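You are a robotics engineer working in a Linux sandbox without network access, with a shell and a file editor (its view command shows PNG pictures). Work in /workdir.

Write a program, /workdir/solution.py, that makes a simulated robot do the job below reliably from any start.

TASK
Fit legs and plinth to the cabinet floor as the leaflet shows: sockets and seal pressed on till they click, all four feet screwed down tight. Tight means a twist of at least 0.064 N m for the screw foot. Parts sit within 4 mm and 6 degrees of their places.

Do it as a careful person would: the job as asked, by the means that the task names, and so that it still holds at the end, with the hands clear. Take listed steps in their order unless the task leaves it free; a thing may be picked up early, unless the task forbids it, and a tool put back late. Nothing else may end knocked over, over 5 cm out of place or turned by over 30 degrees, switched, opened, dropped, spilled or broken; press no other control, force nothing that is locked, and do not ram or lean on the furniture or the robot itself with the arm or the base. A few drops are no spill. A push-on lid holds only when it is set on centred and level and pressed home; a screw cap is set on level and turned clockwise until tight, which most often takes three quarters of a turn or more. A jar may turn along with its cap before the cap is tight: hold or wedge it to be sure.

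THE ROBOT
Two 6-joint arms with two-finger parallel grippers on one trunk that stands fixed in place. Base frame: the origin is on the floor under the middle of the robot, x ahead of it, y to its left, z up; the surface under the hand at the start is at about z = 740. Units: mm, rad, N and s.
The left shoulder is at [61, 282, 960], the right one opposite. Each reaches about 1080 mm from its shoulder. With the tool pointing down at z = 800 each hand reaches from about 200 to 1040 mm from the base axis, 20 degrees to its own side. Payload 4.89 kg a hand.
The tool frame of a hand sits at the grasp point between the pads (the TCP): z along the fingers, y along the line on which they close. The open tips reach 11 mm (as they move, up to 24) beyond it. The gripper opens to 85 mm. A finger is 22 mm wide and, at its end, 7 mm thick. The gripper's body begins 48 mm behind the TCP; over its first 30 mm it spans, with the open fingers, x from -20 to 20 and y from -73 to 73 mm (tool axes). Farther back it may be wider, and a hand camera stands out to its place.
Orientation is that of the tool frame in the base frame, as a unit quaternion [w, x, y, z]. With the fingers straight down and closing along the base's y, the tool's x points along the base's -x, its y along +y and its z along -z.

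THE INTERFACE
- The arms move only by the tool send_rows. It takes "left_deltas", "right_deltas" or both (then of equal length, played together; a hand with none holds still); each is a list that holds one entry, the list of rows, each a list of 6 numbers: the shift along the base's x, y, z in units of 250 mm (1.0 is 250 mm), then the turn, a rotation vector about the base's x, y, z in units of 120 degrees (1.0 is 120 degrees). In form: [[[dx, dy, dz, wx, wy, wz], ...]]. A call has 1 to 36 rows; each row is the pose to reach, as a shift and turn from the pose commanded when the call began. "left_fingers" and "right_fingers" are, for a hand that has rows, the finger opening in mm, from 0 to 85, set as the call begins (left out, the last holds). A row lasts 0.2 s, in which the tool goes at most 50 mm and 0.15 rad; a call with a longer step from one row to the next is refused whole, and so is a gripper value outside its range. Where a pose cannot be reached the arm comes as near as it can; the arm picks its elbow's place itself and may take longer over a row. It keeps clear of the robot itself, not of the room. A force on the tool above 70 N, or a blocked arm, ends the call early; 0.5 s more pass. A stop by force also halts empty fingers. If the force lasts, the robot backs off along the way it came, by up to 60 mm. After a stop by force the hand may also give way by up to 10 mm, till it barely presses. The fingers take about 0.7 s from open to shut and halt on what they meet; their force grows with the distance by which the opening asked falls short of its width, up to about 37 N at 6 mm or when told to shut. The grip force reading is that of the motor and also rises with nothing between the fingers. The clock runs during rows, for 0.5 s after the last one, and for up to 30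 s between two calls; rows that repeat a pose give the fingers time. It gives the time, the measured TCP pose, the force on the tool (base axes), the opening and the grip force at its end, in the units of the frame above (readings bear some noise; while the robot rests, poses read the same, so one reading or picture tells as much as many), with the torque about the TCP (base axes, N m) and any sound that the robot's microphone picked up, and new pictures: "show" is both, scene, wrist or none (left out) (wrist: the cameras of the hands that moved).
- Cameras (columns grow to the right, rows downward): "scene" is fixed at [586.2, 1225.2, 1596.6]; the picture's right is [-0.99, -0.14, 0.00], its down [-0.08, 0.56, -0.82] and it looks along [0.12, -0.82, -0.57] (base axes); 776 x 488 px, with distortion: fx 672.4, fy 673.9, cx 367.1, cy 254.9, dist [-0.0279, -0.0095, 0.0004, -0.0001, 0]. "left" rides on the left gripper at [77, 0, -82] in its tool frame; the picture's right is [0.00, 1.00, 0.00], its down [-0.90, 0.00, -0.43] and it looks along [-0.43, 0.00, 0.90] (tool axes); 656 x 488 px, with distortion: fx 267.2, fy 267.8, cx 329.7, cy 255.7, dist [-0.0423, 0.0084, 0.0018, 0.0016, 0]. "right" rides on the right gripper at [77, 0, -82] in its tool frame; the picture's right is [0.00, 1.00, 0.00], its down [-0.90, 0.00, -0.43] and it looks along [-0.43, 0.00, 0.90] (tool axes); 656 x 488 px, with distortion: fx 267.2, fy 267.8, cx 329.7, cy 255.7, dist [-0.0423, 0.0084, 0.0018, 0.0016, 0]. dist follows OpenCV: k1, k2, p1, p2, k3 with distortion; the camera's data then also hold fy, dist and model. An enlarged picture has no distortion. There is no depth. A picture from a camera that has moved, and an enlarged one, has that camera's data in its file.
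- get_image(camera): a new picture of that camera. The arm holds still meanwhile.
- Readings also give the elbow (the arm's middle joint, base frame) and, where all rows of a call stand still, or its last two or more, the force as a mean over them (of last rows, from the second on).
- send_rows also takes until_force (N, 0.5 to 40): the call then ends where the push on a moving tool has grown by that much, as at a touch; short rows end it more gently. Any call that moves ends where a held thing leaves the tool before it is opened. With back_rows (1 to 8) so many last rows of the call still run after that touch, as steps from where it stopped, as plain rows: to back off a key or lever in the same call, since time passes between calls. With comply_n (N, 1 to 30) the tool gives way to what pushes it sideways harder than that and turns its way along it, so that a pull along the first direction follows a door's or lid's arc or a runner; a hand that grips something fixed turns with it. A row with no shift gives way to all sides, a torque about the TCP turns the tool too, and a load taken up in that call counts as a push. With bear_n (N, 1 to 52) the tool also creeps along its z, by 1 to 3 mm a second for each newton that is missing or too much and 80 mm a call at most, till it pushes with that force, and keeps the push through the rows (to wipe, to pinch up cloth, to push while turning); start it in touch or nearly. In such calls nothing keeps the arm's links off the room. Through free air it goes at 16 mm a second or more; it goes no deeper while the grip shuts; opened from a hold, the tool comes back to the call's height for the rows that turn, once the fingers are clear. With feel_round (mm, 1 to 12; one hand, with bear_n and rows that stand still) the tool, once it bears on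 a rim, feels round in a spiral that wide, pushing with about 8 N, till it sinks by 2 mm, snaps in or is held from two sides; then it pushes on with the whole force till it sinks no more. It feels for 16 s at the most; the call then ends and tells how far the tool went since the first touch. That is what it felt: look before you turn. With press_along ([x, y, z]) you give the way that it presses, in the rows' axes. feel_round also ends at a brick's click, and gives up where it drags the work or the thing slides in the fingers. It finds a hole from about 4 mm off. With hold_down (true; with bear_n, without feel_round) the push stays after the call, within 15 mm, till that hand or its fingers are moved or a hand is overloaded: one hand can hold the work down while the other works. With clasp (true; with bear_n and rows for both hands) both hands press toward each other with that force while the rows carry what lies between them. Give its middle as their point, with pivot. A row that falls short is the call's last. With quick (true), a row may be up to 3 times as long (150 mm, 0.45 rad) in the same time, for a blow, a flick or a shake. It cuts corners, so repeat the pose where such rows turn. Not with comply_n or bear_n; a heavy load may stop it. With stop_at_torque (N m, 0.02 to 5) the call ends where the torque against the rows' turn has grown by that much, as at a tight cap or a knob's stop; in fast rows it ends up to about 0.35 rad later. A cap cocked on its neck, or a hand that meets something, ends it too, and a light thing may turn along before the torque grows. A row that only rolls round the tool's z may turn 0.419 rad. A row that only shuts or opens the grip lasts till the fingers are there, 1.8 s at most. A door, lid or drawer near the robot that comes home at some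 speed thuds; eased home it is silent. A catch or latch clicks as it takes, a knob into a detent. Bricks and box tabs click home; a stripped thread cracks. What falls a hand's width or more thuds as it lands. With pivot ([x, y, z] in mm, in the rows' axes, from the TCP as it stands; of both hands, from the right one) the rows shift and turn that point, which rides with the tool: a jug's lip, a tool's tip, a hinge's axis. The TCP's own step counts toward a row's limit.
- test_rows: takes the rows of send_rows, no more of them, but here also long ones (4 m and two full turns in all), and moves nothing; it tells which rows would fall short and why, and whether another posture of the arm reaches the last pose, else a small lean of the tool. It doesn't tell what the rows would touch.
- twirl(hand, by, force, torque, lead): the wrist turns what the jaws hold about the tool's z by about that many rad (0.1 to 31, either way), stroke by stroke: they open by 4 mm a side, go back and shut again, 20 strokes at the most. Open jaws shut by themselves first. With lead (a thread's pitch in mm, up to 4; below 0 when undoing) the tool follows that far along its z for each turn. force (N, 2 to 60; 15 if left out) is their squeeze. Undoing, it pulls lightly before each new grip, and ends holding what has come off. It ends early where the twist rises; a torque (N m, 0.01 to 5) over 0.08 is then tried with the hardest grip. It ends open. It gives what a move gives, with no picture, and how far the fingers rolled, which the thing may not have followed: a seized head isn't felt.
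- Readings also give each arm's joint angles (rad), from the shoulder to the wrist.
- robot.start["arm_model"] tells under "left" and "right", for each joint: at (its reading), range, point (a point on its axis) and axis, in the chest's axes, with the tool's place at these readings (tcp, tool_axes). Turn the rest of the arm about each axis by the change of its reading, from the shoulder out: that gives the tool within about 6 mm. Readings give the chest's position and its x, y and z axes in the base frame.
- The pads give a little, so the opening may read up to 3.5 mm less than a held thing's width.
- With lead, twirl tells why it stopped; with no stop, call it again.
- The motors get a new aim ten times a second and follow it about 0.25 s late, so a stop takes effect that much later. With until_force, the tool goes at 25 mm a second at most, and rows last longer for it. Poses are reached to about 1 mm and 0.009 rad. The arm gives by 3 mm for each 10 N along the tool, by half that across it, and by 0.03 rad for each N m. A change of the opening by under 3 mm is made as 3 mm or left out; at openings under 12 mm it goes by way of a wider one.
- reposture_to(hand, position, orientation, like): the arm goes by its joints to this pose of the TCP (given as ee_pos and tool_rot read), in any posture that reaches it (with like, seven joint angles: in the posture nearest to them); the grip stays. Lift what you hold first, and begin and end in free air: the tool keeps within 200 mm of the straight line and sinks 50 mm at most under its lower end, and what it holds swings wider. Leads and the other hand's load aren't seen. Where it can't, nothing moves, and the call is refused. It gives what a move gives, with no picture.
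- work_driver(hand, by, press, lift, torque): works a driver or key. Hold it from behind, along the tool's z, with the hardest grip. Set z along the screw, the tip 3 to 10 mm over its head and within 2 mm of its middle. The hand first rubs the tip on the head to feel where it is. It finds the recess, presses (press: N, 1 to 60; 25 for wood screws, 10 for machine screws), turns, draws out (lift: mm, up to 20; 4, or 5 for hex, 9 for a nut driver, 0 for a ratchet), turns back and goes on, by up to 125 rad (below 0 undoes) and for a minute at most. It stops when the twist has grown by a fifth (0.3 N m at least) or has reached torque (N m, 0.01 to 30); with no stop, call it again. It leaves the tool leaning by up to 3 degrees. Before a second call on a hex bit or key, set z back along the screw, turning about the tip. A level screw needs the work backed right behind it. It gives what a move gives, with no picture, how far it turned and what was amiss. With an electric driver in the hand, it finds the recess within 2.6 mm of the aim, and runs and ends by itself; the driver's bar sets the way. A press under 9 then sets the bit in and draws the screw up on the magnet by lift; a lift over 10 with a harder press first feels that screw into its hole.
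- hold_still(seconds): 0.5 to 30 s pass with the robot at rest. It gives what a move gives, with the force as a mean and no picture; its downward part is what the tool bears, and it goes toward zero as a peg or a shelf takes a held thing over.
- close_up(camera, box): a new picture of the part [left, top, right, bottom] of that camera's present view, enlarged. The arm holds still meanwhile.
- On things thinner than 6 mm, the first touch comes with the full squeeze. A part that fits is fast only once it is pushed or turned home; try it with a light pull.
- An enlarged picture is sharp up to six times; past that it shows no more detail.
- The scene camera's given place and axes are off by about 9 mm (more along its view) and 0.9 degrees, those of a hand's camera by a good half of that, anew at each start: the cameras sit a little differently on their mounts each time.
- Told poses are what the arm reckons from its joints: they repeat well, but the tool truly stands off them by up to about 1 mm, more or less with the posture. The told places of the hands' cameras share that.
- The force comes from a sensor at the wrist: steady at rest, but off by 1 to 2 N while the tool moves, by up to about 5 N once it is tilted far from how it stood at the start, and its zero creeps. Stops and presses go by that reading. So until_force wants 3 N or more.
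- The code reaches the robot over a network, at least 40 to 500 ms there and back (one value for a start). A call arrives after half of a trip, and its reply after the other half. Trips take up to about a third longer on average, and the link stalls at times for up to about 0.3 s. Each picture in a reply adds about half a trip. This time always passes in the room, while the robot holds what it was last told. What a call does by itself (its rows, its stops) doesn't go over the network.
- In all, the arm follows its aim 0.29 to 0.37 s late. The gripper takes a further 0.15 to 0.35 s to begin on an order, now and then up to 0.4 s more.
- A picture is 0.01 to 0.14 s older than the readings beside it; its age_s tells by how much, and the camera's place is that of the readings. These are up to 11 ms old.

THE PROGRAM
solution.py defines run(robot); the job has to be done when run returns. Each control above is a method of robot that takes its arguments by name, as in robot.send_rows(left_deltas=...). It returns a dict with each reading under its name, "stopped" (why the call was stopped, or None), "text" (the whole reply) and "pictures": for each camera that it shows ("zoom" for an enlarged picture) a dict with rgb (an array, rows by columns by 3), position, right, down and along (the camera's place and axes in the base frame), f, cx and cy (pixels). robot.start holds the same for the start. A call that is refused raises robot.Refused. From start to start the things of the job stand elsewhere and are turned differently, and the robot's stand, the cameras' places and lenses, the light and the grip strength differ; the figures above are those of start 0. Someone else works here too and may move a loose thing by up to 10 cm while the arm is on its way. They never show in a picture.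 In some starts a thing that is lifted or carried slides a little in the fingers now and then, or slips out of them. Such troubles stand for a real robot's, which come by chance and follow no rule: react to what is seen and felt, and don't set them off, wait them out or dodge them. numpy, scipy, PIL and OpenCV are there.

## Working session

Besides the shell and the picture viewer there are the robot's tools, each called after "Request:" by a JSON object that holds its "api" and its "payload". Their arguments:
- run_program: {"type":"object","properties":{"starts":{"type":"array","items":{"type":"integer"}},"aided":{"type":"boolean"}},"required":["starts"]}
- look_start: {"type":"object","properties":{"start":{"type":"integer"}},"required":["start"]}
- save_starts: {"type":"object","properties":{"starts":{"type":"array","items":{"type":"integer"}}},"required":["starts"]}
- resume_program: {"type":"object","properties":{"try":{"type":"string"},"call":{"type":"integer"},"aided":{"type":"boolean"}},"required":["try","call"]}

Start 0 reads:
clock: 0.0
left_ee_pos: [698.8, 292.6, 1011.3]
left_tool_rot: [0.001, 0.0, 1.0, 0.0]
left_force: [0.0, 0.0, 0.0]
left_moment: [0.0, 0.0, 0.0]
left_finger_gap: 85.0
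left_finger_force: 0.0
left_joint angles: [-0.01, 0.382, 0.0, 1.45, 1.833, 1.571, -0.01]
left_elbow: [218.9, 415.3, 1353.9]
right_ee_pos: [634.2, -356.8, 1066.2]
right_tool_rot: [0.001, 0.0, 1.0, -0.002]
right_force: [0.0, 0.0, 0.0]
right_moment: [0.0, 0.0, 0.0]
right_finger_gap: 85.0
right_finger_force: 0.1
right_joint angles: [-0.122, 0.182, 0.0, 1.569, 1.752, 1.574, -0.124]
right_elbow: [137.0, -422.0, 1377.9]
chest position: [-0.1, -0.1, 960.0]
chest axes: [[1.0, -0.0004, 0.0], [0.0004, 1.0, 0.0], [0.0, 0.0, 1.0]]
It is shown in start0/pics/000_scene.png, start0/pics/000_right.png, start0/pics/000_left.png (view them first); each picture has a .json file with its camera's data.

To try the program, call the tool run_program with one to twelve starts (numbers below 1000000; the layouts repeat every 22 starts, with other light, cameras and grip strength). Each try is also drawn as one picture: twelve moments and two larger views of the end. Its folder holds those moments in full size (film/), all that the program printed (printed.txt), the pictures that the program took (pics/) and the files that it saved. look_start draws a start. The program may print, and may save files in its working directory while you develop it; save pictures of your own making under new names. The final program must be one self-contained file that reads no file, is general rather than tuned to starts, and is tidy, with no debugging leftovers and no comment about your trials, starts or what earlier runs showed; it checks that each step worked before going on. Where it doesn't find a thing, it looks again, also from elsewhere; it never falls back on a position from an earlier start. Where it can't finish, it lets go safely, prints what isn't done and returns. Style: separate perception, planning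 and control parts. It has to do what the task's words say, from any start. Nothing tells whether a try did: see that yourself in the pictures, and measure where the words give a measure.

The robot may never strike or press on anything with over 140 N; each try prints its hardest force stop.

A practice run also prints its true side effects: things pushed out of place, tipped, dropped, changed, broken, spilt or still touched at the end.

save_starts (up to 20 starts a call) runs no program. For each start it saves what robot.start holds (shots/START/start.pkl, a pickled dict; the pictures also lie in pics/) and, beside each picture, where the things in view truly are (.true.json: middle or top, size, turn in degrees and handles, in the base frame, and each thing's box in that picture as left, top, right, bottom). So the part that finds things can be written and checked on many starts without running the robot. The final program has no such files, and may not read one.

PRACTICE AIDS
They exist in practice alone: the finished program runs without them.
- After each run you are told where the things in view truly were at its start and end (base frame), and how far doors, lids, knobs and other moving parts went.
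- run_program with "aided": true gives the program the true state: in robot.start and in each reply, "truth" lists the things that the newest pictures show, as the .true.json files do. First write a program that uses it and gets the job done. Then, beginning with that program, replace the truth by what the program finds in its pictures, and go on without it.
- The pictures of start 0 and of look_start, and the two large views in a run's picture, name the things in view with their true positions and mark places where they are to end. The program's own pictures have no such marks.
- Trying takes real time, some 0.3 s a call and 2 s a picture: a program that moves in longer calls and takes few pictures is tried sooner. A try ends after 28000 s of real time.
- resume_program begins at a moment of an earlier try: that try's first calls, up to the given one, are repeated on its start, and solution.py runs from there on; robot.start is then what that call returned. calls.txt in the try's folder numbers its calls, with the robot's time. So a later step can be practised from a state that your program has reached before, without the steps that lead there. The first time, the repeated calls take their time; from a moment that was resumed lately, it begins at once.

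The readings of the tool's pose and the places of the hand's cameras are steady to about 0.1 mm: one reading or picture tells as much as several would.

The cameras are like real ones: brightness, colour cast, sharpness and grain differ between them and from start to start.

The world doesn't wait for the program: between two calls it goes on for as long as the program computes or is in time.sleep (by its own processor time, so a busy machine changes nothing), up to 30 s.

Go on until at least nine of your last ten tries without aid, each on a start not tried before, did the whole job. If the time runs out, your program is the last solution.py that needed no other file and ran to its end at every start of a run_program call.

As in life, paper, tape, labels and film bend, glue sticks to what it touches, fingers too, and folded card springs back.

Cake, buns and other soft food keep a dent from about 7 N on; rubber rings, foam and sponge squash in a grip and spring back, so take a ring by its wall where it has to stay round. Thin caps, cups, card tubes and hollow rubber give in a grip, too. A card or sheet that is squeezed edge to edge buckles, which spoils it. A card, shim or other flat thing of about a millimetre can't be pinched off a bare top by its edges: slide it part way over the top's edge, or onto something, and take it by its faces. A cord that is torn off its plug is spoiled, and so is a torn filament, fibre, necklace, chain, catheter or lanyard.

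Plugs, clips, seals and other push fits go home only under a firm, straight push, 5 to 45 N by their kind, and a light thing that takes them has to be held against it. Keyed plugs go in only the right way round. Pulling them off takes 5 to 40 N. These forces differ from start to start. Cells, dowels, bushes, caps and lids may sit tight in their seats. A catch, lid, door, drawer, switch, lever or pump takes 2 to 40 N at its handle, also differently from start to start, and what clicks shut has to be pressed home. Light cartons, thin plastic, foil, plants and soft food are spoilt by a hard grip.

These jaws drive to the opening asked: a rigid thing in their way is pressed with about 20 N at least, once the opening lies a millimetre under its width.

```bash
cd /workdir; ls -laR . | head -50; cat start0/pics/*.json; nproc; free -g; python3 -V
```

```text
.:
total 16
drwxr-xr-x  4 agent agent 4096 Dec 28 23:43 .
drwxr-xr-x 22 root  root  4096 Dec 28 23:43 ..
drwxr-xr-x  2 agent agent 4096 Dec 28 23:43 pics
drwxr-xr-x  3 agent agent 4096 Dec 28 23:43 start0

./pics:
total 8
drwxr-xr-x 2 agent agent 4096 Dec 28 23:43 .
drwxr-xr-x 4 agent agent 4096 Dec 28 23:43 ..

./start0:
total 12
drwxr-xr-x 3 agent agent 4096 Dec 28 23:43 .
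drwxr-xr-x 4 agent agent 4096 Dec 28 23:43 ..
drwxr-xr-x 2 agent agent 4096 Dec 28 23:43 pics

./start0/pics:
total 1384
drwxr-xr-x 2 agent agent   4096 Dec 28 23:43 .
drwxr-xr-x 3 agent agent   4096 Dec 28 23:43 ..
-rw-r--r-- 1 agent agent    268 Jan  1  1970 000_left.json
-rw-r--r-- 1 agent agent 396250 Jan  1  1970 000_left.png
-rw-r--r-- 1 agent agent    274 Jan  1  1970 000_right.json
-rw-r--r-- 1 agent agent 458991 Jan  1  1970 000_right.png
-rw-r--r-- 1 agent agent    276 Jan  1  1970 000_scene.json
-rw-r--r-- 1 agent agent 536518 Jan  1  1970 000_scene.png
{"position": [621.9, 292.2, 1091.8], "right": [-0.0002, 1.0, 0.0002], "down": [0.9023, 0.0, 0.4313], "along": [0.4313, 0.0004, -0.9023], "f": 267.2, "cx": 329.7, "cy": 255.7, "fy": 267.8, "dist": [-0.0423, 0.0084, 0.0018, 0.0016, 0], "model": "radial", "age_s": 0.013}{"position": [558.0, -357.2, 1147.3], "right": [-0.0004, 1.0, -0.0029], "down": [0.9022, 0.0016, 0.4315], "along": [0.4315, -0.0024, -0.9022], "f": 267.2, "cx": 329.7, "cy": 255.7, "fy": 267.8, "dist": [-0.0423, 0.0084, 0.0018, 0.0016, 0], "model": "radial", "age_s": 0.021}{"position": [586.2, 1225.2, 1596.6], "right": [-0.9902, -0.14, 0.0], "down": [-0.0795, 0.5622, -0.8232], "along": [0.1152, -0.8151, -0.5678], "f": 672.4, "cx": 367.1, "cy": 254.9, "fy": 673.9, "dist": [-0.0279, -0.0095, 0.0004, -0.0001, 0], "model": "radial", "age_s": 0.031}2
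               total        used        free      shared  buff/cache   available
Mem:               3           0           3           0           0           3
Swap:              0           0           0
Python 3.13.15
```

View /workdir/start0/pics/000_scene.png

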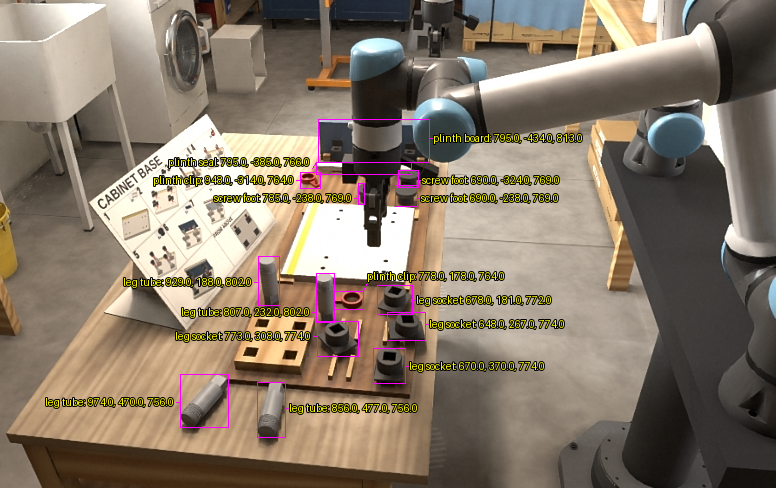

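View /workdir/start0/pics/000_left.png

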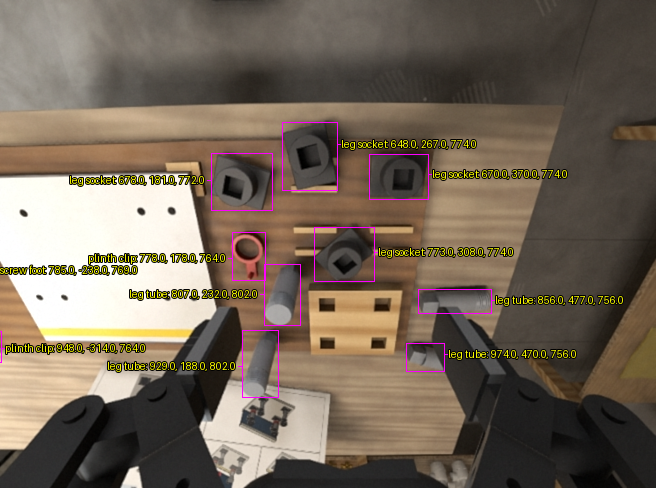

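View /workdir/start0/pics/000_right.png

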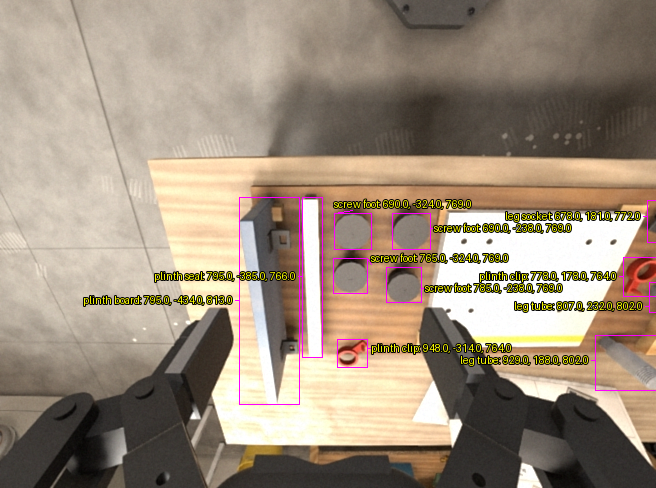

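Request:
{"api": "save_starts", "payload": {"starts": [0,1,2,3,4,5,6,7,8,9,10,11,12,13,14,15,16,17,18,19]}}

```text
shots/0: start.pkl, pics/000_scene.true.json, pics/000_right.true.json, pics/000_left.true.json
shots/1: start.pkl, pics/000_scene.true.json, pics/000_right.true.json, pics/000_left.true.json
shots/2: start.pkl, pics/000_scene.true.json, pics/000_right.true.json, pics/000_left.true.json
shots/3: start.pkl, pics/000_scene.true.json, pics/000_right.true.json, pics/000_left.true.json
shots/4: start.pkl, pics/000_scene.true.json, pics/000_right.true.json, pics/000_left.true.json
shots/5: start.pkl, pics/000_scene.true.json, pics/000_right.true.json, pics/000_left.true.json
shots/6: start.pkl, pics/000_scene.true.json, pics/000_right.true.json, pics/000_left.true.json
shots/7: start.pkl, pics/000_scene.true.json, pics/000_right.true.json, pics/000_left.true.json
shots/8: start.pkl, pics/000_scene.true.json, pics/000_right.true.json, pics/000_left.true.json
shots/9: start.pkl, pics/000_scene.true.json, pics/000_right.true.json, pics/000_left.true.json
shots/10: start.pkl, pics/000_scene.true.json, pics/000_right.true.json, pics/000_left.true.json
shots/11: start.pkl, pics/000_scene.true.json, pics/000_right.true.json, pics/000_left.true.json
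shots/12: start.pkl, pics/000_scene.true.json, pics/000_right.true.json, pics/000_left.true.json
shots/13: start.pkl, pics/000_scene.true.json, pics/000_right.true.json, pics/000_left.true.json
shots/14: start.pkl, pics/000_scene.true.json, pics/000_right.true.json, pics/000_left.true.json
shots/15: start.pkl, pics/000_scene.true.json, pics/000_right.true.json, pics/000_left.true.json
shots/16: start.pkl, pics/000_scene.true.json, pics/000_right.true.json, pics/000_left.true.json
shots/17: start.pkl, pics/000_scene.true.json, pics/000_right.true.json, pics/000_left.true.json
shots/18: start.pkl, pics/000_scene.true.json, pics/000_right.true.json, pics/000_left.true.json
shots/19: start.pkl, pics/000_scene.true.json, pics/000_right.true.json, pics/000_left.true.json
```

Request:
{"api": "look_start", "payload": {"start": 1}}

```text
clock: 0.0
left_ee_pos: [641.4, 400.7, 1070.4]
left_tool_rot: [0.0, 0.0, 1.0, 0.0]
left_force: [0.0, 0.0, 0.0]
left_moment: [0.0, 0.0, 0.0]
left_finger_gap: 85.2
left_finger_force: 0.0
left_joint angles: [-0.201, 0.188, 0.0, 1.55, 1.737, 1.571, -0.201]
left_elbow: [139.1, 429.1, 1377.7]
right_ee_pos: [571.7, -238.8, 1027.1]
right_tool_rot: [-0.001, -0.001, 1.0, 0.0]
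right_force: [0.0, 0.0, 0.0]
right_moment: [0.0, 0.0, 0.0]
right_finger_gap: 85.2
right_finger_force: 0.1
right_joint angles: [0.091, 0.12, 0.0, 1.742, 1.862, 1.571, 0.089]
right_elbow: [109.9, -408.0, 1381.9]
chest position: [0.0, 0.1, 960.0]
chest axes: [[1.0, -0.0004, 0.0], [0.0004, 1.0, 0.0], [0.0, 0.0, 1.0]]
pictures: runs/002_start1/pics/000_scene.png, runs/002_start1/pics/000_right.png, runs/002_start1/pics/000_left.png
```

```bash
cd /workdir; cat shots/0/pics/000_scene.true.json; echo; python3 -c "
import pickle
s=pickle.load(open('shots/0/start.pkl','rb'))
for k,v in s.items():
    if k=='pictures':
        for c,p in v.items(): print(c,{a:(b.shape if a=='rgb' else b) for a,b in p.items()})
    else: print(k,v)
"; pip list 2>/dev/null
```

```text
{"time_s": 0.0, "things": [{"name": "leg tube", "centre": [856.0, 477.0, 756.0], "size": [32.0, 32.0, 100.0], "yaw": -177.0, "tilt": 90, "foot_top_z": [738.0, 774.0], "box": [257, 382, 285, 437]}, {"name": "leg tube", "centre": [974.0, 470.0, 756.0], "size": [32.0, 32.0, 100.0], "yaw": 163.0, "tilt": 90, "foot_top_z": [738.0, 774.0], "box": [180, 374, 228, 427]}, {"name": "leg tube", "centre": [807.0, 232.0, 802.0], "size": [32.0, 32.0, 100.0], "yaw": -71.0, "tilt": 0, "foot_top_z": [752.0, 852.0], "box": [316, 273, 334, 322]}, {"name": "leg tube", "centre": [929.0, 188.0, 802.0], "size": [32.0, 32.0, 100.0], "yaw": -38.0, "tilt": 0, "foot_top_z": [752.0, 852.0], "box": [258, 256, 279, 305]}, {"name": "plinth clip", "centre": [778.0, 178.0, 764.0], "size": [42.0, 68.0, 24.0], "yaw": -90.0, "tilt": 0, "foot_top_z": [752.0, 776.0], "box": [333, 291, 363, 309]}, {"name": "plinth clip", "centre": [948.0, -314.0, 764.0], "size": [42.0, 68.0, 24.0], "yaw": 45.0, "tilt": 0, "foot_top_z": [752.0, 776.0], "box": [300, 172, 320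, 188]}, {"name": "plinth board", "centre": [795.0, -434.0, 813.0], "size": [300.0, 44.0, 115.0], "yaw": 180.0, "tilt": 0, "foot_top_z": [756.0, 871.0], "box": [318, 119, 429, 162]}, {"name": "leg socket", "centre": [670.0, 370.0, 774.0], "size": [66.0, 50.0, 40.0], "yaw": -90.0, "tilt": 0, "foot_top_z": [754.0, 794.0], "box": [373, 348, 405, 383]}, {"name": "screw foot", "centre": [690.0, -238.0, 769.0], "size": [54.0, 54.0, 34.0], "yaw": -90.0, "tilt": 0, "foot_top_z": [752.0, 786.0], "box": [395, 185, 417, 206]}, {"name": "leg socket", "centre": [648.0, 267.0, 774.0], "size": [66.0, 50.0, 40.0], "yaw": -167.0, "tilt": 6, "foot_top_z": [750.0, 797.0], "box": [387, 312, 425, 340]}, {"name": "screw foot", "centre": [690.0, -324.0, 769.0], "size": [54.0, 54.0, 34.0], "yaw": -90.0, "tilt": 0, "foot_top_z": [752.0, 786.0], "box": [398, 170, 418, 187]}, {"name": "leg socket", "centre": [773.0, 308.0, 774.0], "size": [66.0, 50.0, 40.0], "yaw": 131.0, "tilt": 0, "foot_top_z": [754.0, 794.0], "box": [317, 321, 358, 356]}, {"name": "screw foot", "centre": [785.0, -238.0, 769.0], "size": [54.0, 54.0, 34.0], "yaw": -90.0, "tilt": 0, "foot_top_z": [752.0, 786.0], "box": [358, 183, 364, 204]}, {"name": "leg socket", "centre": [678.0, 181.0, 772.0], "size": [66.0, 50.0, 40.0], "yaw": 71.0, "tilt": 0, "foot_top_z": [752.0, 792.0], "box": [377, 285, 412, 314]}, {"name": "screw foot", "centre": [765.0, -324.0, 769.0], "size": [54.0, 54.0, 34.0], "yaw": 165.0, "tilt": 0, "foot_top_z": [752.0, 786.0]}, {"name": "plinth seal", "centre": [795.0, -385.0, 766.0], "size": [300.0, 23.0, 14.0], "yaw": 0.0, "tilt": 0, "foot_top_z": [759.0, 773.0], "box": [316, 162, 411, 174]}]}
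stopped None
text clock: 0.0
left_ee_pos: [698.8, 292.6, 1011.3]
left_tool_rot: [0.001, 0.0, 1.0, 0.0]
left_force: [0.0, 0.0, 0.0]
left_moment: [0.0, 0.0, 0.0]
left_finger_gap: 85.0
left_finger_force: 0.0
left_joint angles: [-0.01, 0.382, 0.0, 1.45, 1.833, 1.571, -0.01]
left_elbow: [218.9, 415.3, 1353.9]
right_ee_pos: [634.2, -356.8, 1066.2]
right_tool_rot: [0.001, 0.0, 1.0, -0.002]
right_force: [0.0, 0.0, 0.0]
right_moment: [0.0, 0.0, 0.0]
right_finger_gap: 85.0
right_finger_force: 0.1
right_joint angles: [-0.122, 0.182, 0.0, 1.569, 1.752, 1.574, -0.124]
right_elbow: [137.0, -422.0, 1377.9]
chest position: [-0.1, -0.1, 960.0]
chest axes: [[1.0, -0.0004, 0.0], [0.0004, 1.0, 0.0], [0.0, 0.0, 1.0]]
clock 0.0
left_ee_pos [698.8, 292.6, 1011.3]
left_tool_rot [0.001, 0.0, 1.0, 0.0]
left_force [0.0, 0.0, 0.0]
left_moment [0.0, 0.0, 0.0]
left_finger_gap 85.0
left_finger_force 0.0
left_joint angles [-0.01, 0.382, 0.0, 1.45, 1.833, 1.571, -0.01]
left_elbow [218.9, 415.3, 1353.9]
right_ee_pos [634.2, -356.8, 1066.2]
right_tool_rot [0.001, 0.0, 1.0, -0.002]
right_force [0.0, 0.0, 0.0]
right_moment [0.0, 0.0, 0.0]
right_finger_gap 85.0
right_finger_force 0.1
right_joint angles [-0.122, 0.182, 0.0, 1.569, 1.752, 1.574, -0.124]
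right_elbow [137.0, -422.0, 1377.9]
chest position [-0.1, -0.1, 960.0]
chest axes [[1.0, -0.0004, 0.0], [0.0004, 1.0, 0.0], [0.0, 0.0, 1.0]]
scene {'position': array([ 586.2, 1225.2, 1596.6]), 'right': array([-0.9902, -0.14  ,  0.    ]), 'down': array([-0.0795,  0.5622, -0.8232]), 'along': array([ 0.1152, -0.8151, -0.5678]), 'f': 672.4, 'cx': 367.1, 'cy': 254.9, 'fy': 673.9, 'dist': array([-0.0279, -0.0095,  0.0004, -0.0001,  0.    ]), 'model': 'radial', 'age_s': 0.031, 'rgb': (488, 776, 3)}
right {'position': array([ 558. , -357.2, 1147.3]), 'right': array([-4.0e-04,  1.0e+00, -2.9e-03]), 'down': array([0.9022, 0.0016, 0.4315]), 'along': array([ 0.4315, -0.0024, -0.9022]), 'f': 267.2, 'cx': 329.7, 'cy': 255.7, 'fy': 267.8, 'dist': array([-0.0423,  0.0084,  0.0018,  0.0016,  0.    ]), 'model': 'radial', 'age_s': 0.021, 'rgb': (488, 656, 3)}
left {'position': array([ 621.9,  292.2, 1091.8]), 'right': array([-2.e-04,  1.e+00,  2.e-04]), 'down': array([0.9023, 0.    , 0.4313]), 'along': array([ 4.313e-01,  4.000e-04, -9.023e-01]), 'f': 267.2, 'cx': 329.7, 'cy': 255.7, 'fy': 267.8, 'dist': array([-0.0423,  0.0084,  0.0018,  0.0016,  0.    ]), 'model': 'radial', 'age_s': 0.013, 'rgb': (488, 656, 3)}
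arm_model {'left': {'at': [-0.01082, 0.38188, 0.0, 1.44985, 1.8326, 1.57115, -0.01047], 'range': [[-2.96706, 2.96706], [-1.65806, 1.95477], [0.0, 0.0], [0.03491, 2.86234], [-1.15192, 4.76475], [-2.96706, 2.96706], [-3.05433, 3.05433]], 'point': [[60.0, 420.0, 0.0], [61.5, 282.0, 0.0], [61.5, 282.0, 0.0], [218.5, 414.7, 394.4], [597.2, 418.8, 293.3], [598.6, 291.8, 293.3], [698.6, 293.0, 193.3]], 'axis': [[0.0, 0.0, -1.0], [-0.0109, 0.9999, 0.0], [0.0, 0.0, 0.0], [-0.0109, 0.9999, 0.0], [0.0109, -0.9999, 0.0], [0.9999, 0.0109, 0.001], [-0.0009, -0.0004, 1.0]], 'slides': [False, False, False, False, False, False, False], 'tcp': [698.8, 293.0, 51.3], 'tool_axes': [[-1.0, -0.0003, -0.001], [-0.0003, 1.0, 0.0004], [0.0009, 0.0004, -1.0]]}, 'right': {'at': [-0.12287, 0.18082, 0.0, 1.56992, 1.75214, 1.57359, -0.12305], 'range': [[-2.96706, 2.96706], [-1.65806, 1.95477], [0.0, 0.0], [0.03491, 2.86234], [-1.15192, 4.76475], [-2.96706, 2.96706], [-3.05433, 3.05433]], 'point': [[60.0, -420.0, 0.0], [76.9, -283.0, 0.0], [76.9, -283.0, 0.0], [136.7, -422.4, 418.1], [519.5, -469.7, 348.0], [535.0, -343.6, 348.0], [634.4, -356.2, 248.1]], 'axis': [[0.0, 0.0, 1.0], [0.1225, 0.9925, 0.0], [0.0, 0.0, 0.0], [0.1225, 0.9925, 0.0], [-0.1225, -0.9925, 0.0], [-0.9925, 0.1225, -0.0016], [0.0012, -0.0029, -1.0]], 'slides': [False, False, False, False, False, False, False], 'tcp': [634.6, -356.6, 106.1], 'tool_axes': [[-1.0, -0.0002, -0.0012], [-0.0002, 1.0, -0.0029], [0.0012, -0.0029, -1.0]]}}
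```

View /workdir/runs/002_start1/pics/000_scene.png

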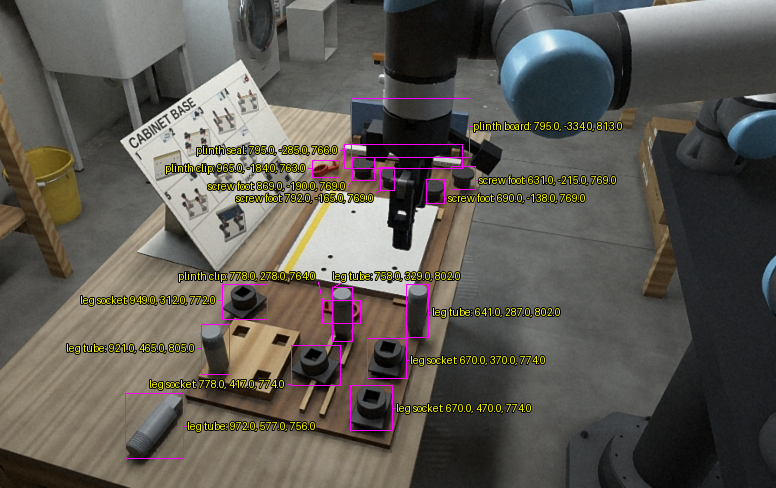

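Request:
{"api": "save_starts", "payload": {"starts": [20,21,22,23,24,25,26,27,28,29,30,31,32,33,34,35,36,37,38,39]}}

```text
shots/20: start.pkl, pics/000_scene.true.json, pics/000_right.true.json, pics/000_left.true.json
shots/21: start.pkl, pics/000_scene.true.json, pics/000_right.true.json, pics/000_left.true.json
shots/22: start.pkl, pics/000_scene.true.json, pics/000_right.true.json, pics/000_left.true.json
shots/23: start.pkl, pics/000_scene.true.json, pics/000_right.true.json, pics/000_left.true.json
shots/24: start.pkl, pics/000_scene.true.json, pics/000_right.true.json, pics/000_left.true.json
shots/25: start.pkl, pics/000_scene.true.json, pics/000_right.true.json, pics/000_left.true.json
shots/26: start.pkl, pics/000_scene.true.json, pics/000_right.true.json, pics/000_left.true.json
shots/27: start.pkl, pics/000_scene.true.json, pics/000_right.true.json, pics/000_left.true.json
shots/28: start.pkl, pics/000_scene.true.json, pics/000_right.true.json, pics/000_left.true.json
shots/29: start.pkl, pics/000_scene.true.json, pics/000_right.true.json, pics/000_left.true.json
shots/30: start.pkl, pics/000_scene.true.json, pics/000_right.true.json, pics/000_left.true.json
shots/31: start.pkl, pics/000_scene.true.json, pics/000_right.true.json, pics/000_left.true.json
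shots/32: start.pkl, pics/000_scene.true.json, pics/000_right.true.json, pics/000_left.true.json
shots/33: start.pkl, pics/000_scene.true.json, pics/000_right.true.json, pics/000_left.true.json
shots/34: start.pkl, pics/000_scene.true.json, pics/000_right.true.json, pics/000_left.true.json
shots/35: start.pkl, pics/000_scene.true.json, pics/000_right.true.json, pics/000_left.true.json
shots/36: start.pkl, pics/000_scene.true.json, pics/000_right.true.json, pics/000_left.true.json
shots/37: start.pkl, pics/000_scene.true.json, pics/000_right.true.json, pics/000_left.true.json
shots/38: start.pkl, pics/000_scene.true.json, pics/000_right.true.json, pics/000_left.true.json
shots/39: start.pkl, pics/000_scene.true.json, pics/000_right.true.json, pics/000_left.true.json
```

```bash
cd /workdir; mkdir -p dev; cat > dev/listtruth.py <<'E'
import json,glob,sys
for s in range(int(sys.argv[1]),int(sys.argv[2])):
    seen={}
    for f in glob.glob(f'shots/{s}/pics/*.true.json'):
        for t in json.load(open(f))['things']:
            seen[(t['name'],tuple(t['centre']))]=t
    print('start',s)
    by={}
    for k in sorted(seen):
        t=seen[k]
        by.setdefault(t['name'],[]).append('(%d,%d,%d y%d t%d)'%(*t['centre'],t['yaw'],t['tilt']))
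    for n,v in by.items(): print('  ',n,' '.join(v))
E
python3 dev/listtruth.py 0 24; python3 -c "import cv2,scipy,numpy;print(cv2.__version__,scipy.__version__,numpy.__version__)"; python3 -c "import matplotlib" ; python3 -c "import torch"; python3 -c "import numba"; which gcc g++ cc
```

```text
start 0
   leg socket (648,267,774 y-167 t6) (670,370,774 y-90 t0) (678,181,772 y71 t0) (773,308,774 y131 t0)
   leg tube (807,232,802 y-71 t0) (856,477,756 y-177 t90) (929,188,802 y-38 t0) (974,470,756 y163 t90)
   plinth board (795,-434,813 y180 t0)
   plinth clip (778,178,764 y-90 t0) (948,-314,764 y45 t0)
   plinth seal (795,-385,766 y0 t0)
   screw foot (690,-324,769 y-90 t0) (690,-238,769 y-90 t0) (765,-324,769 y165 t0) (785,-238,769 y-90 t0)
start 1
   leg socket (670,370,774 y-90 t0) (670,470,774 y-90 t0) (778,417,774 y167 t5) (949,312,772 y-109 t0)
   leg tube (641,287,802 y-66 t0) (758,329,802 y-91 t0) (921,465,805 y-90 t0) (972,577,756 y173 t90)
   plinth board (795,-334,813 y180 t0)
   plinth clip (778,278,764 y-90 t0) (965,-184,763 y102 t21)
   plinth seal (795,-285,766 y0 t0)
   screw foot (631,-215,769 y161 t0) (690,-138,769 y-90 t0) (792,-165,769 y-92 t0) (869,-190,769 y-9 t0)
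start 2
   leg socket (646,588,774 y158 t6) (670,470,774 y-90 t0) (758,556,774 y95 t0) (780,462,774 y152 t5)
   leg tube (858,354,802 y35 t0) (916,366,802 y-151 t0) (1024,411,756 y83 t90) (1030,538,756 y95 t90)
   plinth board (795,-234,813 y180 t0)
   plinth clip (682,392,764 y-82 t0) (977,-74,758 y-163 t23)
   plinth seal (795,-185,766 y0 t0)
   screw foot (654,-36,769 y113 t0) (655,-122,769 y-34 t0) (785,-38,769 y-90 t0) (853,-122,769 y-72 t0)
start 3
   leg socket (654,325,772 y13 t25) (670,470,774 y-90 t0) (738,535,760 y171 t25) (770,400,774 y-161 t12)
   leg tube (657,268,802 y102 t0) (884,309,802 y149 t0) (948,261,802 y59 t0) (1019,319,756 y93 t90)
   plinth board (795,-334,813 y180 t0)
   plinth clip (778,278,764 y-90 t0) (968,-226,762 y97 t19)
   plinth seal (795,-285,766 y0 t0)
   screw foot (690,-224,769 y-90 t0) (785,-138,769 y-90 t0) (873,-155,769 y100 t0) (987,-45,763 y-87 t74)
start 4
   leg socket (606,416,760 y-101 t25) (627,267,766 y124 t24) (724,173,772 y74 t0) (729,431,766 y-136 t24)
   leg tube (745,326,802 y-154 t0) (812,354,802 y-2 t0) (927,207,802 y-163 t0) (1018,301,756 y88 t90)
   plinth board (795,-434,813 y180 t0)
   plinth clip (845,164,764 y107 t0) (883,-227,764 y65 t0)
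   plinth seal (795,-385,766 y0 t0)
   screw foot (690,-324,769 y-90 t0) (690,-238,769 y-90 t0) (785,-324,769 y-90 t0) (785,-238,769 y-90 t0)
start 5
   leg socket (670,270,774 y-90 t0) (714,183,772 y-167 t0) (768,280,774 y-169 t0) (959,174,772 y87 t0)
   leg tube (826,473,756 y-175 t90) (906,470,756 y1 t90) (1020,369,756 y103 t90) (1036,308,756 y-96 t90)
   plinth board (795,-434,813 y180 t0)
   plinth clip (828,164,764 y-74 t0) (880,-313,764 y-14 t0)
   plinth seal (795,-385,766 y0 t0)
   screw foot (639,-318,769 y-76 t0) (690,-238,769 y-90 t0) (785,-324,769 y-90 t0) (785,-238,769 y-90 t0)
start 6
   leg socket (658,533,765 y-146 t33) (704,367,772 y11 t0) (721,637,760 y-9 t25) (974,376,772 y-45 t0)
   leg tube (802,608,802 y-74 t0) (844,504,802 y101 t0) (849,454,802 y-8 t0) (876,366,802 y-167 t0)
   plinth board (845,-234,813 y180 t0)
   plinth clip (797,388,764 y114 t0) (949,-80,764 y101 t0)
   plinth seal (845,-185,766 y0 t0)
   screw foot (740,-124,769 y-90 t0) (740,-38,769 y-90 t0) (835,-124,769 y-90 t0) (835,-38,769 y-90 t0)
start 7
   leg socket (648,287,772 y164 t0) (670,470,774 y-90 t0) (743,509,772 y-154 t26) (920,311,772 y102 t0)
   leg tube (731,417,802 y-22 t0) (791,404,802 y3 t0) (839,581,756 y-8 t90) (1029,437,756 y89 t90)
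   plinth board (795,-334,813 y180 t0)
   plinth clip (806,294,764 y-28 t0) (975,-138,759 y180 t29)
   plinth seal (795,-285,766 y0 t0)
   screw foot (658,-226,769 y-91 t0) (690,-138,769 y-90 t0) (785,-224,769 y-90 t0) (843,-137,769 y140 t0)
start 8
   leg socket (670,470,774 y-90 t0) (674,311,772 y-163 t25) (752,521,766 y-102 t19) (755,370,774 y-90 t0)
   leg tube (846,575,756 y-177 t90) (929,334,802 y75 t0) (1014,411,756 y-87 t90) (1017,221,756 y90 t90)
   plinth board (825,-374,809 y-15 t0)
   plinth clip (836,303,764 y135 t0) (977,-129,758 y-179 t25)
   plinth seal (795,-285,766 y0 t0)
   screw foot (690,-224,769 y-90 t0) (690,-138,769 y-90 t0) (785,-224,769 y-90 t0) (879,-220,769 y-24 t0)
start 9
   leg socket (663,407,760 y65 t25) (720,270,774 y-90 t0) (764,372,772 y90 t25) (815,261,774 y-31 t0)
   leg tube (828,481,756 y-179 t90) (939,157,802 y41 t0) (987,226,802 y-57 t0) (998,486,756 y-3 t90)
   plinth board (845,-434,813 y-180 t0)
   plinth clip (750,172,764 y122 t0) (985,-321,764 y171 t0)
   plinth seal (845,-385,766 y0 t0)
   screw foot (740,-324,769 y-90 t0) (740,-238,769 y-90 t0) (835,-324,769 y-90 t0) (836,-253,769 y99 t0)
start 10
   leg socket (720,520,774 y-90 t0) (726,394,774 y119 t0) (805,520,774 y-90 t0) (837,311,772 y6 t0)
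   leg tube (805,455,802 y118 t0) (908,390,802 y-165 t0) (978,309,802 y-130 t0) (1008,537,802 y-76 t0)
   plinth board (845,-284,813 y180 t0)
   plinth clip (943,-175,764 y-176 t0) (994,373,764 y90 t0)
   plinth seal (845,-235,766 y0 t0)
   screw foot (690,-162,769 y11 t0) (740,-88,769 y-90 t0) (835,-174,769 y-90 t0) (835,-88,769 y-90 t0)
start 11
   leg socket (670,270,774 y-90 t0) (670,370,774 y-90 t0) (755,370,774 y-90 t0) (811,198,772 y-108 t0)
   leg tube (866,483,756 y-17 t90) (880,204,802 y-23 t0) (916,471,756 y-2 t90) (948,210,802 y34 t0)
   plinth board (795,-434,813 y180 t0)
   plinth clip (685,173,764 y-148 t0) (866,-230,764 y73 t0)
   plinth seal (795,-385,766 y0 t0)
   screw foot (657,-231,769 y-9 t0) (690,-324,769 y-90 t0) (742,-248,769 y-16 t0) (769,-325,769 y-6 t0)
start 12
   leg socket (630,332,766 y-23 t23) (659,488,774 y-40 t0) (755,370,774 y-90 t0) (755,470,774 y-90 t0)
   leg tube (766,263,802 y123 t0) (849,465,805 y-90 t0) (943,300,802 y133 t0) (1020,504,756 y81 t90)
   plinth board (795,-334,813 y180 t0)
   plinth clip (623,260,762 y90 t19) (934,-186,764 y54 t0)
   plinth seal (795,-285,766 y0 t0)
   screw foot (638,-220,769 y-23 t0) (690,-138,769 y-90 t0) (785,-224,769 y-90 t0) (785,-138,769 y-90 t0)
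start 13
   leg socket (677,416,767 y-97 t22) (751,172,772 y92 t0) (778,256,774 y-23 t5) (936,173,772 y-160 t0)
   leg tube (638,238,802 y-65 t0) (660,171,802 y43 t0) (703,301,802 y134 t0) (774,474,756 y-2 t90)
   plinth board (795,-434,813 y180 t0)
   plinth clip (619,-84,759 y160 t33) (942,-250,764 y-136 t0)
   plinth seal (795,-385,766 y0 t0)
   screw foot (690,-324,769 y-90 t0) (690,-238,769 y-90 t0) (785,-324,769 y-90 t0) (843,-235,769 y72 t0)
start 14
   leg socket (656,326,772 y12 t25) (693,550,764 y-6 t97) (755,370,774 y-90 t0) (768,497,774 y68 t0)
   leg tube (667,408,802 y108 t0) (873,322,802 y21 t0) (876,587,756 y2 t90) (940,288,802 y-38 t0)
   plinth board (795,-334,813 y180 t0)
   plinth clip (778,278,764 y-90 t0) (865,-225,764 y79 t0)
   plinth seal (795,-285,766 y0 t0)
   screw foot (674,-216,769 y-112 t0) (690,-138,769 y-90 t0) (785,-138,769 y-90 t0) (980,-208,764 y1 t74)
start 15
   leg socket (653,190,772 y167 t0) (670,270,774 y-90 t0) (712,414,767 y66 t19) (777,290,774 y24 t5)
   leg tube (849,365,805 y-90 t0) (874,467,756 y180 t90) (941,175,802 y130 t0) (973,483,756 y-17 t90)
   plinth board (795,-434,813 y180 t0)
   plinth clip (819,200,764 y-5 t0) (910,-288,764 y1 t0)
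   plinth seal (795,-385,766 y0 t0)
   screw foot (677,-322,769 y-166 t0) (690,-238,769 y-90 t0) (775,-328,769 y-166 t0) (785,-238,769 y-90 t0)
start 16
   leg socket (670,370,774 y-90 t0) (670,470,774 y-90 t0) (755,370,774 y-90 t0) (761,515,767 y57 t26)
   leg tube (702,266,802 y-81 t0) (864,338,802 y24 t0) (921,385,805 y-90 t0) (926,307,802 y-130 t0)
   plinth board (795,-334,813 y180 t0)
   plinth clip (778,278,764 y-90 t0) (902,-233,764 y97 t0)
   plinth seal (795,-285,766 y0 t0)
   screw foot (646,-122,769 y-88 t0) (690,-224,769 y-90 t0) (816,-226,769 y-103 t0) (824,-130,769 y179 t0)
start 17
   leg socket (646,517,766 y64 t24) (671,317,773 y97 t2) (755,370,774 y-90 t0) (773,489,774 y-177 t0)
   leg tube (792,267,802 y115 t0) (849,385,805 y-90 t0) (880,586,756 y-2 t90) (1016,429,756 y82 t90)
   plinth board (795,-334,813 y180 t0)
   plinth clip (902,298,764 y63 t0) (944,-141,764 y-40 t0)
   plinth seal (795,-285,766 y0 t0)
   screw foot (635,-144,769 y169 t0) (690,-224,769 y-90 t0) (771,-127,769 y100 t0) (828,-208,769 y-79 t0)
start 18
   leg socket (656,496,774 y-129 t0) (670,370,774 y-90 t0) (774,475,774 y-2 t0) (882,314,772 y77 t0)
   leg tube (796,390,802 y-105 t0) (802,309,802 y-54 t0) (903,565,756 y166 t90) (1025,460,756 y95 t90)
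   plinth board (795,-334,813 y180 t0)
   plinth clip (684,279,764 y-23 t0) (901,-179,764 y103 t0)
   plinth seal (795,-285,766 y0 t0)
   screw foot (690,-224,769 y-90 t0) (690,-138,769 y-90 t0) (785,-224,769 y-90 t0) (785,-138,769 y-90 t0)
start 19
   leg socket (628,528,760 y35 t25) (658,298,772 y-89 t0) (755,370,774 y-90 t0) (776,518,766 y136 t24)
   leg tube (812,331,802 y-99 t0) (862,253,802 y4 t0) (937,292,802 y-178 t0) (958,396,802 y-96 t0)
   plinth board (795,-334,813 y180 t0)
   plinth clip (778,278,764 y-90 t0) (917,-218,764 y172 t0)
   plinth seal (795,-285,766 y0 t0)
   screw foot (657,-229,769 y-79 t0) (690,-138,769 y-90 t0) (785,-224,769 y-90 t0) (785,-138,769 y-90 t0)
start 20
   leg socket (670,270,774 y-90 t0) (699,417,766 y112 t23) (752,308,774 y101 t0) (913,220,772 y-156 t0)
   leg tube (692,194,802 y-161 t0) (843,404,802 y-89 t0) (1007,97,771 y-178 t65) (1019,293,756 y90 t90)
   plinth board (795,-434,813 y180 t0)
   plinth clip (785,192,764 y101 t0) (867,-305,764 y147 t0)
   plinth seal (795,-385,766 y0 t0)
   screw foot (690,-324,769 y-90 t0) (690,-238,769 y-90 t0) (771,-247,769 y167 t0) (785,-324,769 y-90 t0)
start 21
   leg socket (646,296,772 y35 t0) (670,470,774 y-90 t0) (746,527,766 y-116 t19) (769,347,774 y167 t0)
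   leg tube (845,288,802 y-145 t0) (910,279,802 y132 t0) (913,582,756 y-177 t90) (1011,411,756 y86 t90)
   plinth board (795,-334,813 y180 t0)
   plinth clip (620,187,760 y-169 t25) (942,-205,764 y-173 t0)
   plinth seal (795,-285,766 y0 t0)
   screw foot (638,-132,769 y-28 t0) (690,-224,769 y-90 t0) (785,-224,769 y-90 t0) (831,-136,769 y-64 t0)
start 22
   leg socket (648,267,774 y-167 t6) (670,370,774 y-90 t0) (678,181,772 y71 t0) (773,308,774 y131 t0)
   leg tube (807,232,802 y-71 t0) (856,477,756 y-177 t90) (929,188,802 y-38 t0) (974,470,756 y163 t90)
   plinth board (795,-434,813 y180 t0)
   plinth clip (778,178,764 y-90 t0) (948,-314,764 y45 t0)
   plinth seal (795,-385,766 y0 t0)
   screw foot (690,-324,769 y-90 t0) (690,-238,769 y-90 t0) (765,-324,769 y165 t0) (785,-238,769 y-90 t0)
start 23
   leg socket (670,370,774 y-90 t0) (670,470,774 y-90 t0) (778,417,774 y167 t5) (949,312,772 y-109 t0)
   leg tube (641,287,802 y-66 t0) (758,329,802 y-91 t0) (921,465,805 y-90 t0) (972,577,756 y173 t90)
   plinth board (795,-334,813 y180 t0)
   plinth clip (778,278,764 y-90 t0) (965,-184,763 y102 t21)
   plinth seal (795,-285,766 y0 t0)
   screw foot (631,-215,769 y161 t0) (690,-138,769 y-90 t0) (792,-165,769 y-92 t0) (869,-190,769 y-9 t0)
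4.12.0 1.16.1 2.3.5Traceback (most recent call last):
  File "<string>", line 1, in <module>
    import matplotlib
ModuleNotFoundError: No module named 'matplotlib'
Traceback (most recent call last):
  File "<string>", line 1, in <module>
    import torch
ModuleNotFoundError: No module named 'torch'
Traceback (most recent call last):
  File "<string>", line 1, in <module>
    import numba
ModuleNotFoundError: No module named 'numba'
which: no gcc in (/usr/local/sbin:/usr/local/bin:/usr/sbin:/usr/bin:/sbin:/bin)
which: no g++ in (/usr/local/sbin:/usr/local/bin:/usr/sbin:/usr/bin:/sbin:/bin)
which: no cc in (/usr/local/sbin:/usr/local/bin:/usr/sbin:/usr/bin:/sbin:/bin)
```

```bash
cd /workdir; cat > dev/base.py <<'E'
import numpy as np, cv2, pickle, os
from scipy.spatial.transform import Rotation as Rot
def q2R(q): return Rot.from_quat([q[1],q[2],q[3],q[0]]).as_matrix()
def Rz(a): return Rot.from_rotvec([0,0,a]).as_matrix()
def Ry(a): return Rot.from_rotvec([0,a,0]).as_matrix()
def Rx(a): return Rot.from_rotvec([a,0,0]).as_matrix()
DOWN=np.diag([-1.,1,-1])
class Arm:
    def __init__(s,robot,side):
        s.r=robot; s.side=side
        s.p=np.array(robot.start[side+'_ee_pos'],float); s.R=q2R(robot.start[side+'_tool_rot']); s.last=robot.start
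    def rows(s,poses):
        return [list((p-s.p)/250)+list(Rot.from_matrix(R@s.R.T).as_rotvec()/np.radians(120)) for p,R in poses]
    def go(s,p,R=None,fingers=None,step=45,rstep=0.14,hold=0,**kw):
        p=np.array(p,float); R=s.R if R is None else R
        rv=Rot.from_matrix(R@s.R.T).as_rotvec()
        n=int(max(1,np.ceil(np.linalg.norm(p-s.p)/step),np.ceil(np.linalg.norm(rv)/rstep)))
        poses=[(s.p+(p-s.p)*(i+1)/n,Rot.from_rotvec(rv*(i+1)/n).as_matrix()@s.R) for i in range(n)]+[(p,R)]*hold
        while poses:
            ch,poses=poses[:36],poses[36:]
            a={s.side+'_deltas':[[[float(x) for x in r] for r in s.rows(ch)]]}
            if fingers is not None: a[s.side+'_fingers']=fingers
            k=dict(kw)
            if poses: k.pop('show',None)
            r=s.r.send_rows(**a,**k); s.last=r
            if r['stopped']:
                s.p=np.array(r[s.side+'_ee_pos'],float); s.R=q2R(r[s.side+'_tool_rot']); print('STOP',r['stopped']); return r
            s.p,s.R=ch[-1]
        return r
def save(name,pic):
    cv2.imwrite(name+'.png',pic['rgb'][:,:,::-1]); pickle.dump(pic,open(name+'.pkl','wb'))
E
cat dev/base.py > solution.py; cat >> solution.py <<'E'
def run(robot):
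    L=Arm(robot,'left'); Rr=Arm(robot,'right')
    r=L.go([960,20,1010],Ry(-0.35)@DOWN,show='both',hold=2); print(r['text'])
    save('leaf',r['pictures']['left'])
    r=robot.close_up(camera='left',box=[160,60,500,320]); print(r['text']); print({k:(v.shape if k=='rgb' else v) for k,v in r['pictures']['zoom'].items()})
    r=robot.close_up(camera='scene',box=[80,100,300,330])
E
```

```text
(no output)
```

Request:
{"api": "run_program", "payload": {"starts": [0], "aided": true}}

```text
start 0: the program ran to its end; ended at 4 s after 3 calls; force stops 0; side effects: none; picture: runs/004_start0/film.png
truly, at the start (base frame, mm): leg tube middle [856.0, 477.0, 756.0], turned -177.0 degrees; leg tube middle [974.0, 470.0, 756.0], turned 163.0 degrees; leg tube middle [807.0, 232.0, 802.0], turned -71.0 degrees; leg tube middle [929.0, 188.0, 802.0], turned -38.0 degrees; plinth clip middle [778.0, 178.0, 764.0], turned -90.0 degrees; plinth clip middle [948.0, -314.0, 764.0], turned 45.0 degrees; plinth board middle [795.0, -434.0, 813.0], turned 180.0 degrees; leg socket middle [670.0, 370.0, 774.0], turned -90.0 degrees; screw foot middle [690.0, -238.0, 769.0], turned -90.0 degrees; leg socket middle [648.0, 267.0, 774.0], turned -167.0 degrees; screw foot middle [690.0, -324.0, 769.0], turned -90.0 degrees; leg socket middle [773.0, 308.0, 774.0], turned 131.0 degrees; screw foot middle [785.0, -238.0, 769.0], turned -90.0 degrees; leg socket middle [678.0, 181.0, 772.0], turned 71.0 degrees; screw foot middle [765.0, -324.0, 769.0], turned 165.0 degrees; plinth seal middle [795.0, -385.0, 766.0], turned 0.0 degrees
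truly, at the end (base frame, mm): leg tube middle [856.0, 477.0, 756.0], turned -177.0 degrees; leg tube middle [974.0, 470.0, 756.0], turned 163.0 degrees; leg tube middle [807.0, 232.0, 802.0], turned -71.0 degrees; leg tube middle [929.0, 188.0, 802.0], turned -38.0 degrees; plinth clip middle [778.0, 178.0, 764.0], turned -90.0 degrees; plinth clip middle [948.0, -314.0, 764.0], turned 45.0 degrees; plinth board middle [795.0, -434.0, 813.0], turned 180.0 degrees; leg socket middle [670.0, 370.0, 774.0], turned -90.0 degrees; screw foot middle [690.0, -238.0, 769.0], turned -90.0 degrees; leg socket middle [648.0, 267.0, 774.0], turned -167.0 degrees; screw foot middle [690.0, -324.0, 769.0], turned -90.0 degrees; leg socket middle [773.0, 308.0, 774.0], turned 131.0 degrees; screw foot middle [785.0, -238.0, 769.0], turned -90.0 degrees; leg socket middle [678.0, 181.0, 772.0], turned 71.0 degrees; screw foot middle [765.0, -324.0, 769.0], turned 165.0 degrees; plinth seal middle [795.0, -385.0, 766.0], turned 0.0 degrees
clock: 2.9
left_ee_pos: [936.7, 44.0, 1008.8]
left_tool_rot: [0.16, 0.002, 0.987, -0.003]
left_force: [-0.3, -0.3, 1.0]
left_moment: [0.06, -0.01, -0.04]
left_finger_gap: 85.0
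left_finger_force: 0.0
left_joint angles: [0.286, 1.237, 0.0, 0.051, 1.599, 1.655, 0.269]
left_elbow: [443.0, 300.2, 1099.0]
left hand out of reach, approached as far as the arm can: row 9 (row 9: joint 3 at its end (1 is at the shoulder); short by 33.0 mm and 0.017 rad)
right_ee_pos: [634.3, -356.4, 1066.3]
right_tool_rot: [0.001, 0.0, 1.0, -0.002]
right_force: [0.3, 0.0, -0.1]
right_moment: [0.0, 0.05, 0.02]
right_finger_gap: 85.0
right_finger_force: 0.1
right_joint angles: [-0.122, 0.182, 0.0, 1.569, 1.752, 1.574, -0.122]
right_elbow: [137.0, -422.0, 1377.9]
left joints allow a turn about the tool's z of: [3.316, -2.793]
chest position: [-0.1, -0.1, 960.0]
chest axes: [[1.0, 0.0, 0.0], [0.0, 1.0, 0.0], [0.0, 0.0, 1.0]]
1.82 times; it has an f, cx and cy of its own
{'position': array([ 837.6,   44.3, 1061.3]), 'right': array([ 0.004 ,  1.    , -0.0051]), 'down': array([7.208e-01, 6.000e-04, 6.931e-01]), 'along': array([ 0.6931, -0.0065, -0.7208]), 'f': 485.5, 'cx': 328.9, 'cy': 370.2, 'age_s': 0.024, 'rgb': (489, 656, 3)}
```

```bash
cd /workdir; ls -R runs/004_start0; cat runs/004_start0/calls.txt
```

```text
runs/004_start0:
calls.txt
film
film.png
leaf.pkl
leaf.png
pics
printed.txt
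solution.py

runs/004_start0/film:
00_0s.png
01_0s.png
02_0s.png
03_3s.png
04_3s.png
05_3s.png
06_3s.png
07_3s.png
08_3s.png
09_4s.png
10_4s.png
11_4s.png

runs/004_start0/pics:
000_left.json
000_left.png
000_right.json
000_right.png
000_scene.json
000_scene.png
001_left.json
001_left.png
001_scene.json
001_scene.png
002_zoom.json
002_zoom.png
003_zoom.json
003_zoom.png
1 2.9 s send_rows
2 3.5 s close_up
3 3.9 s close_up
```

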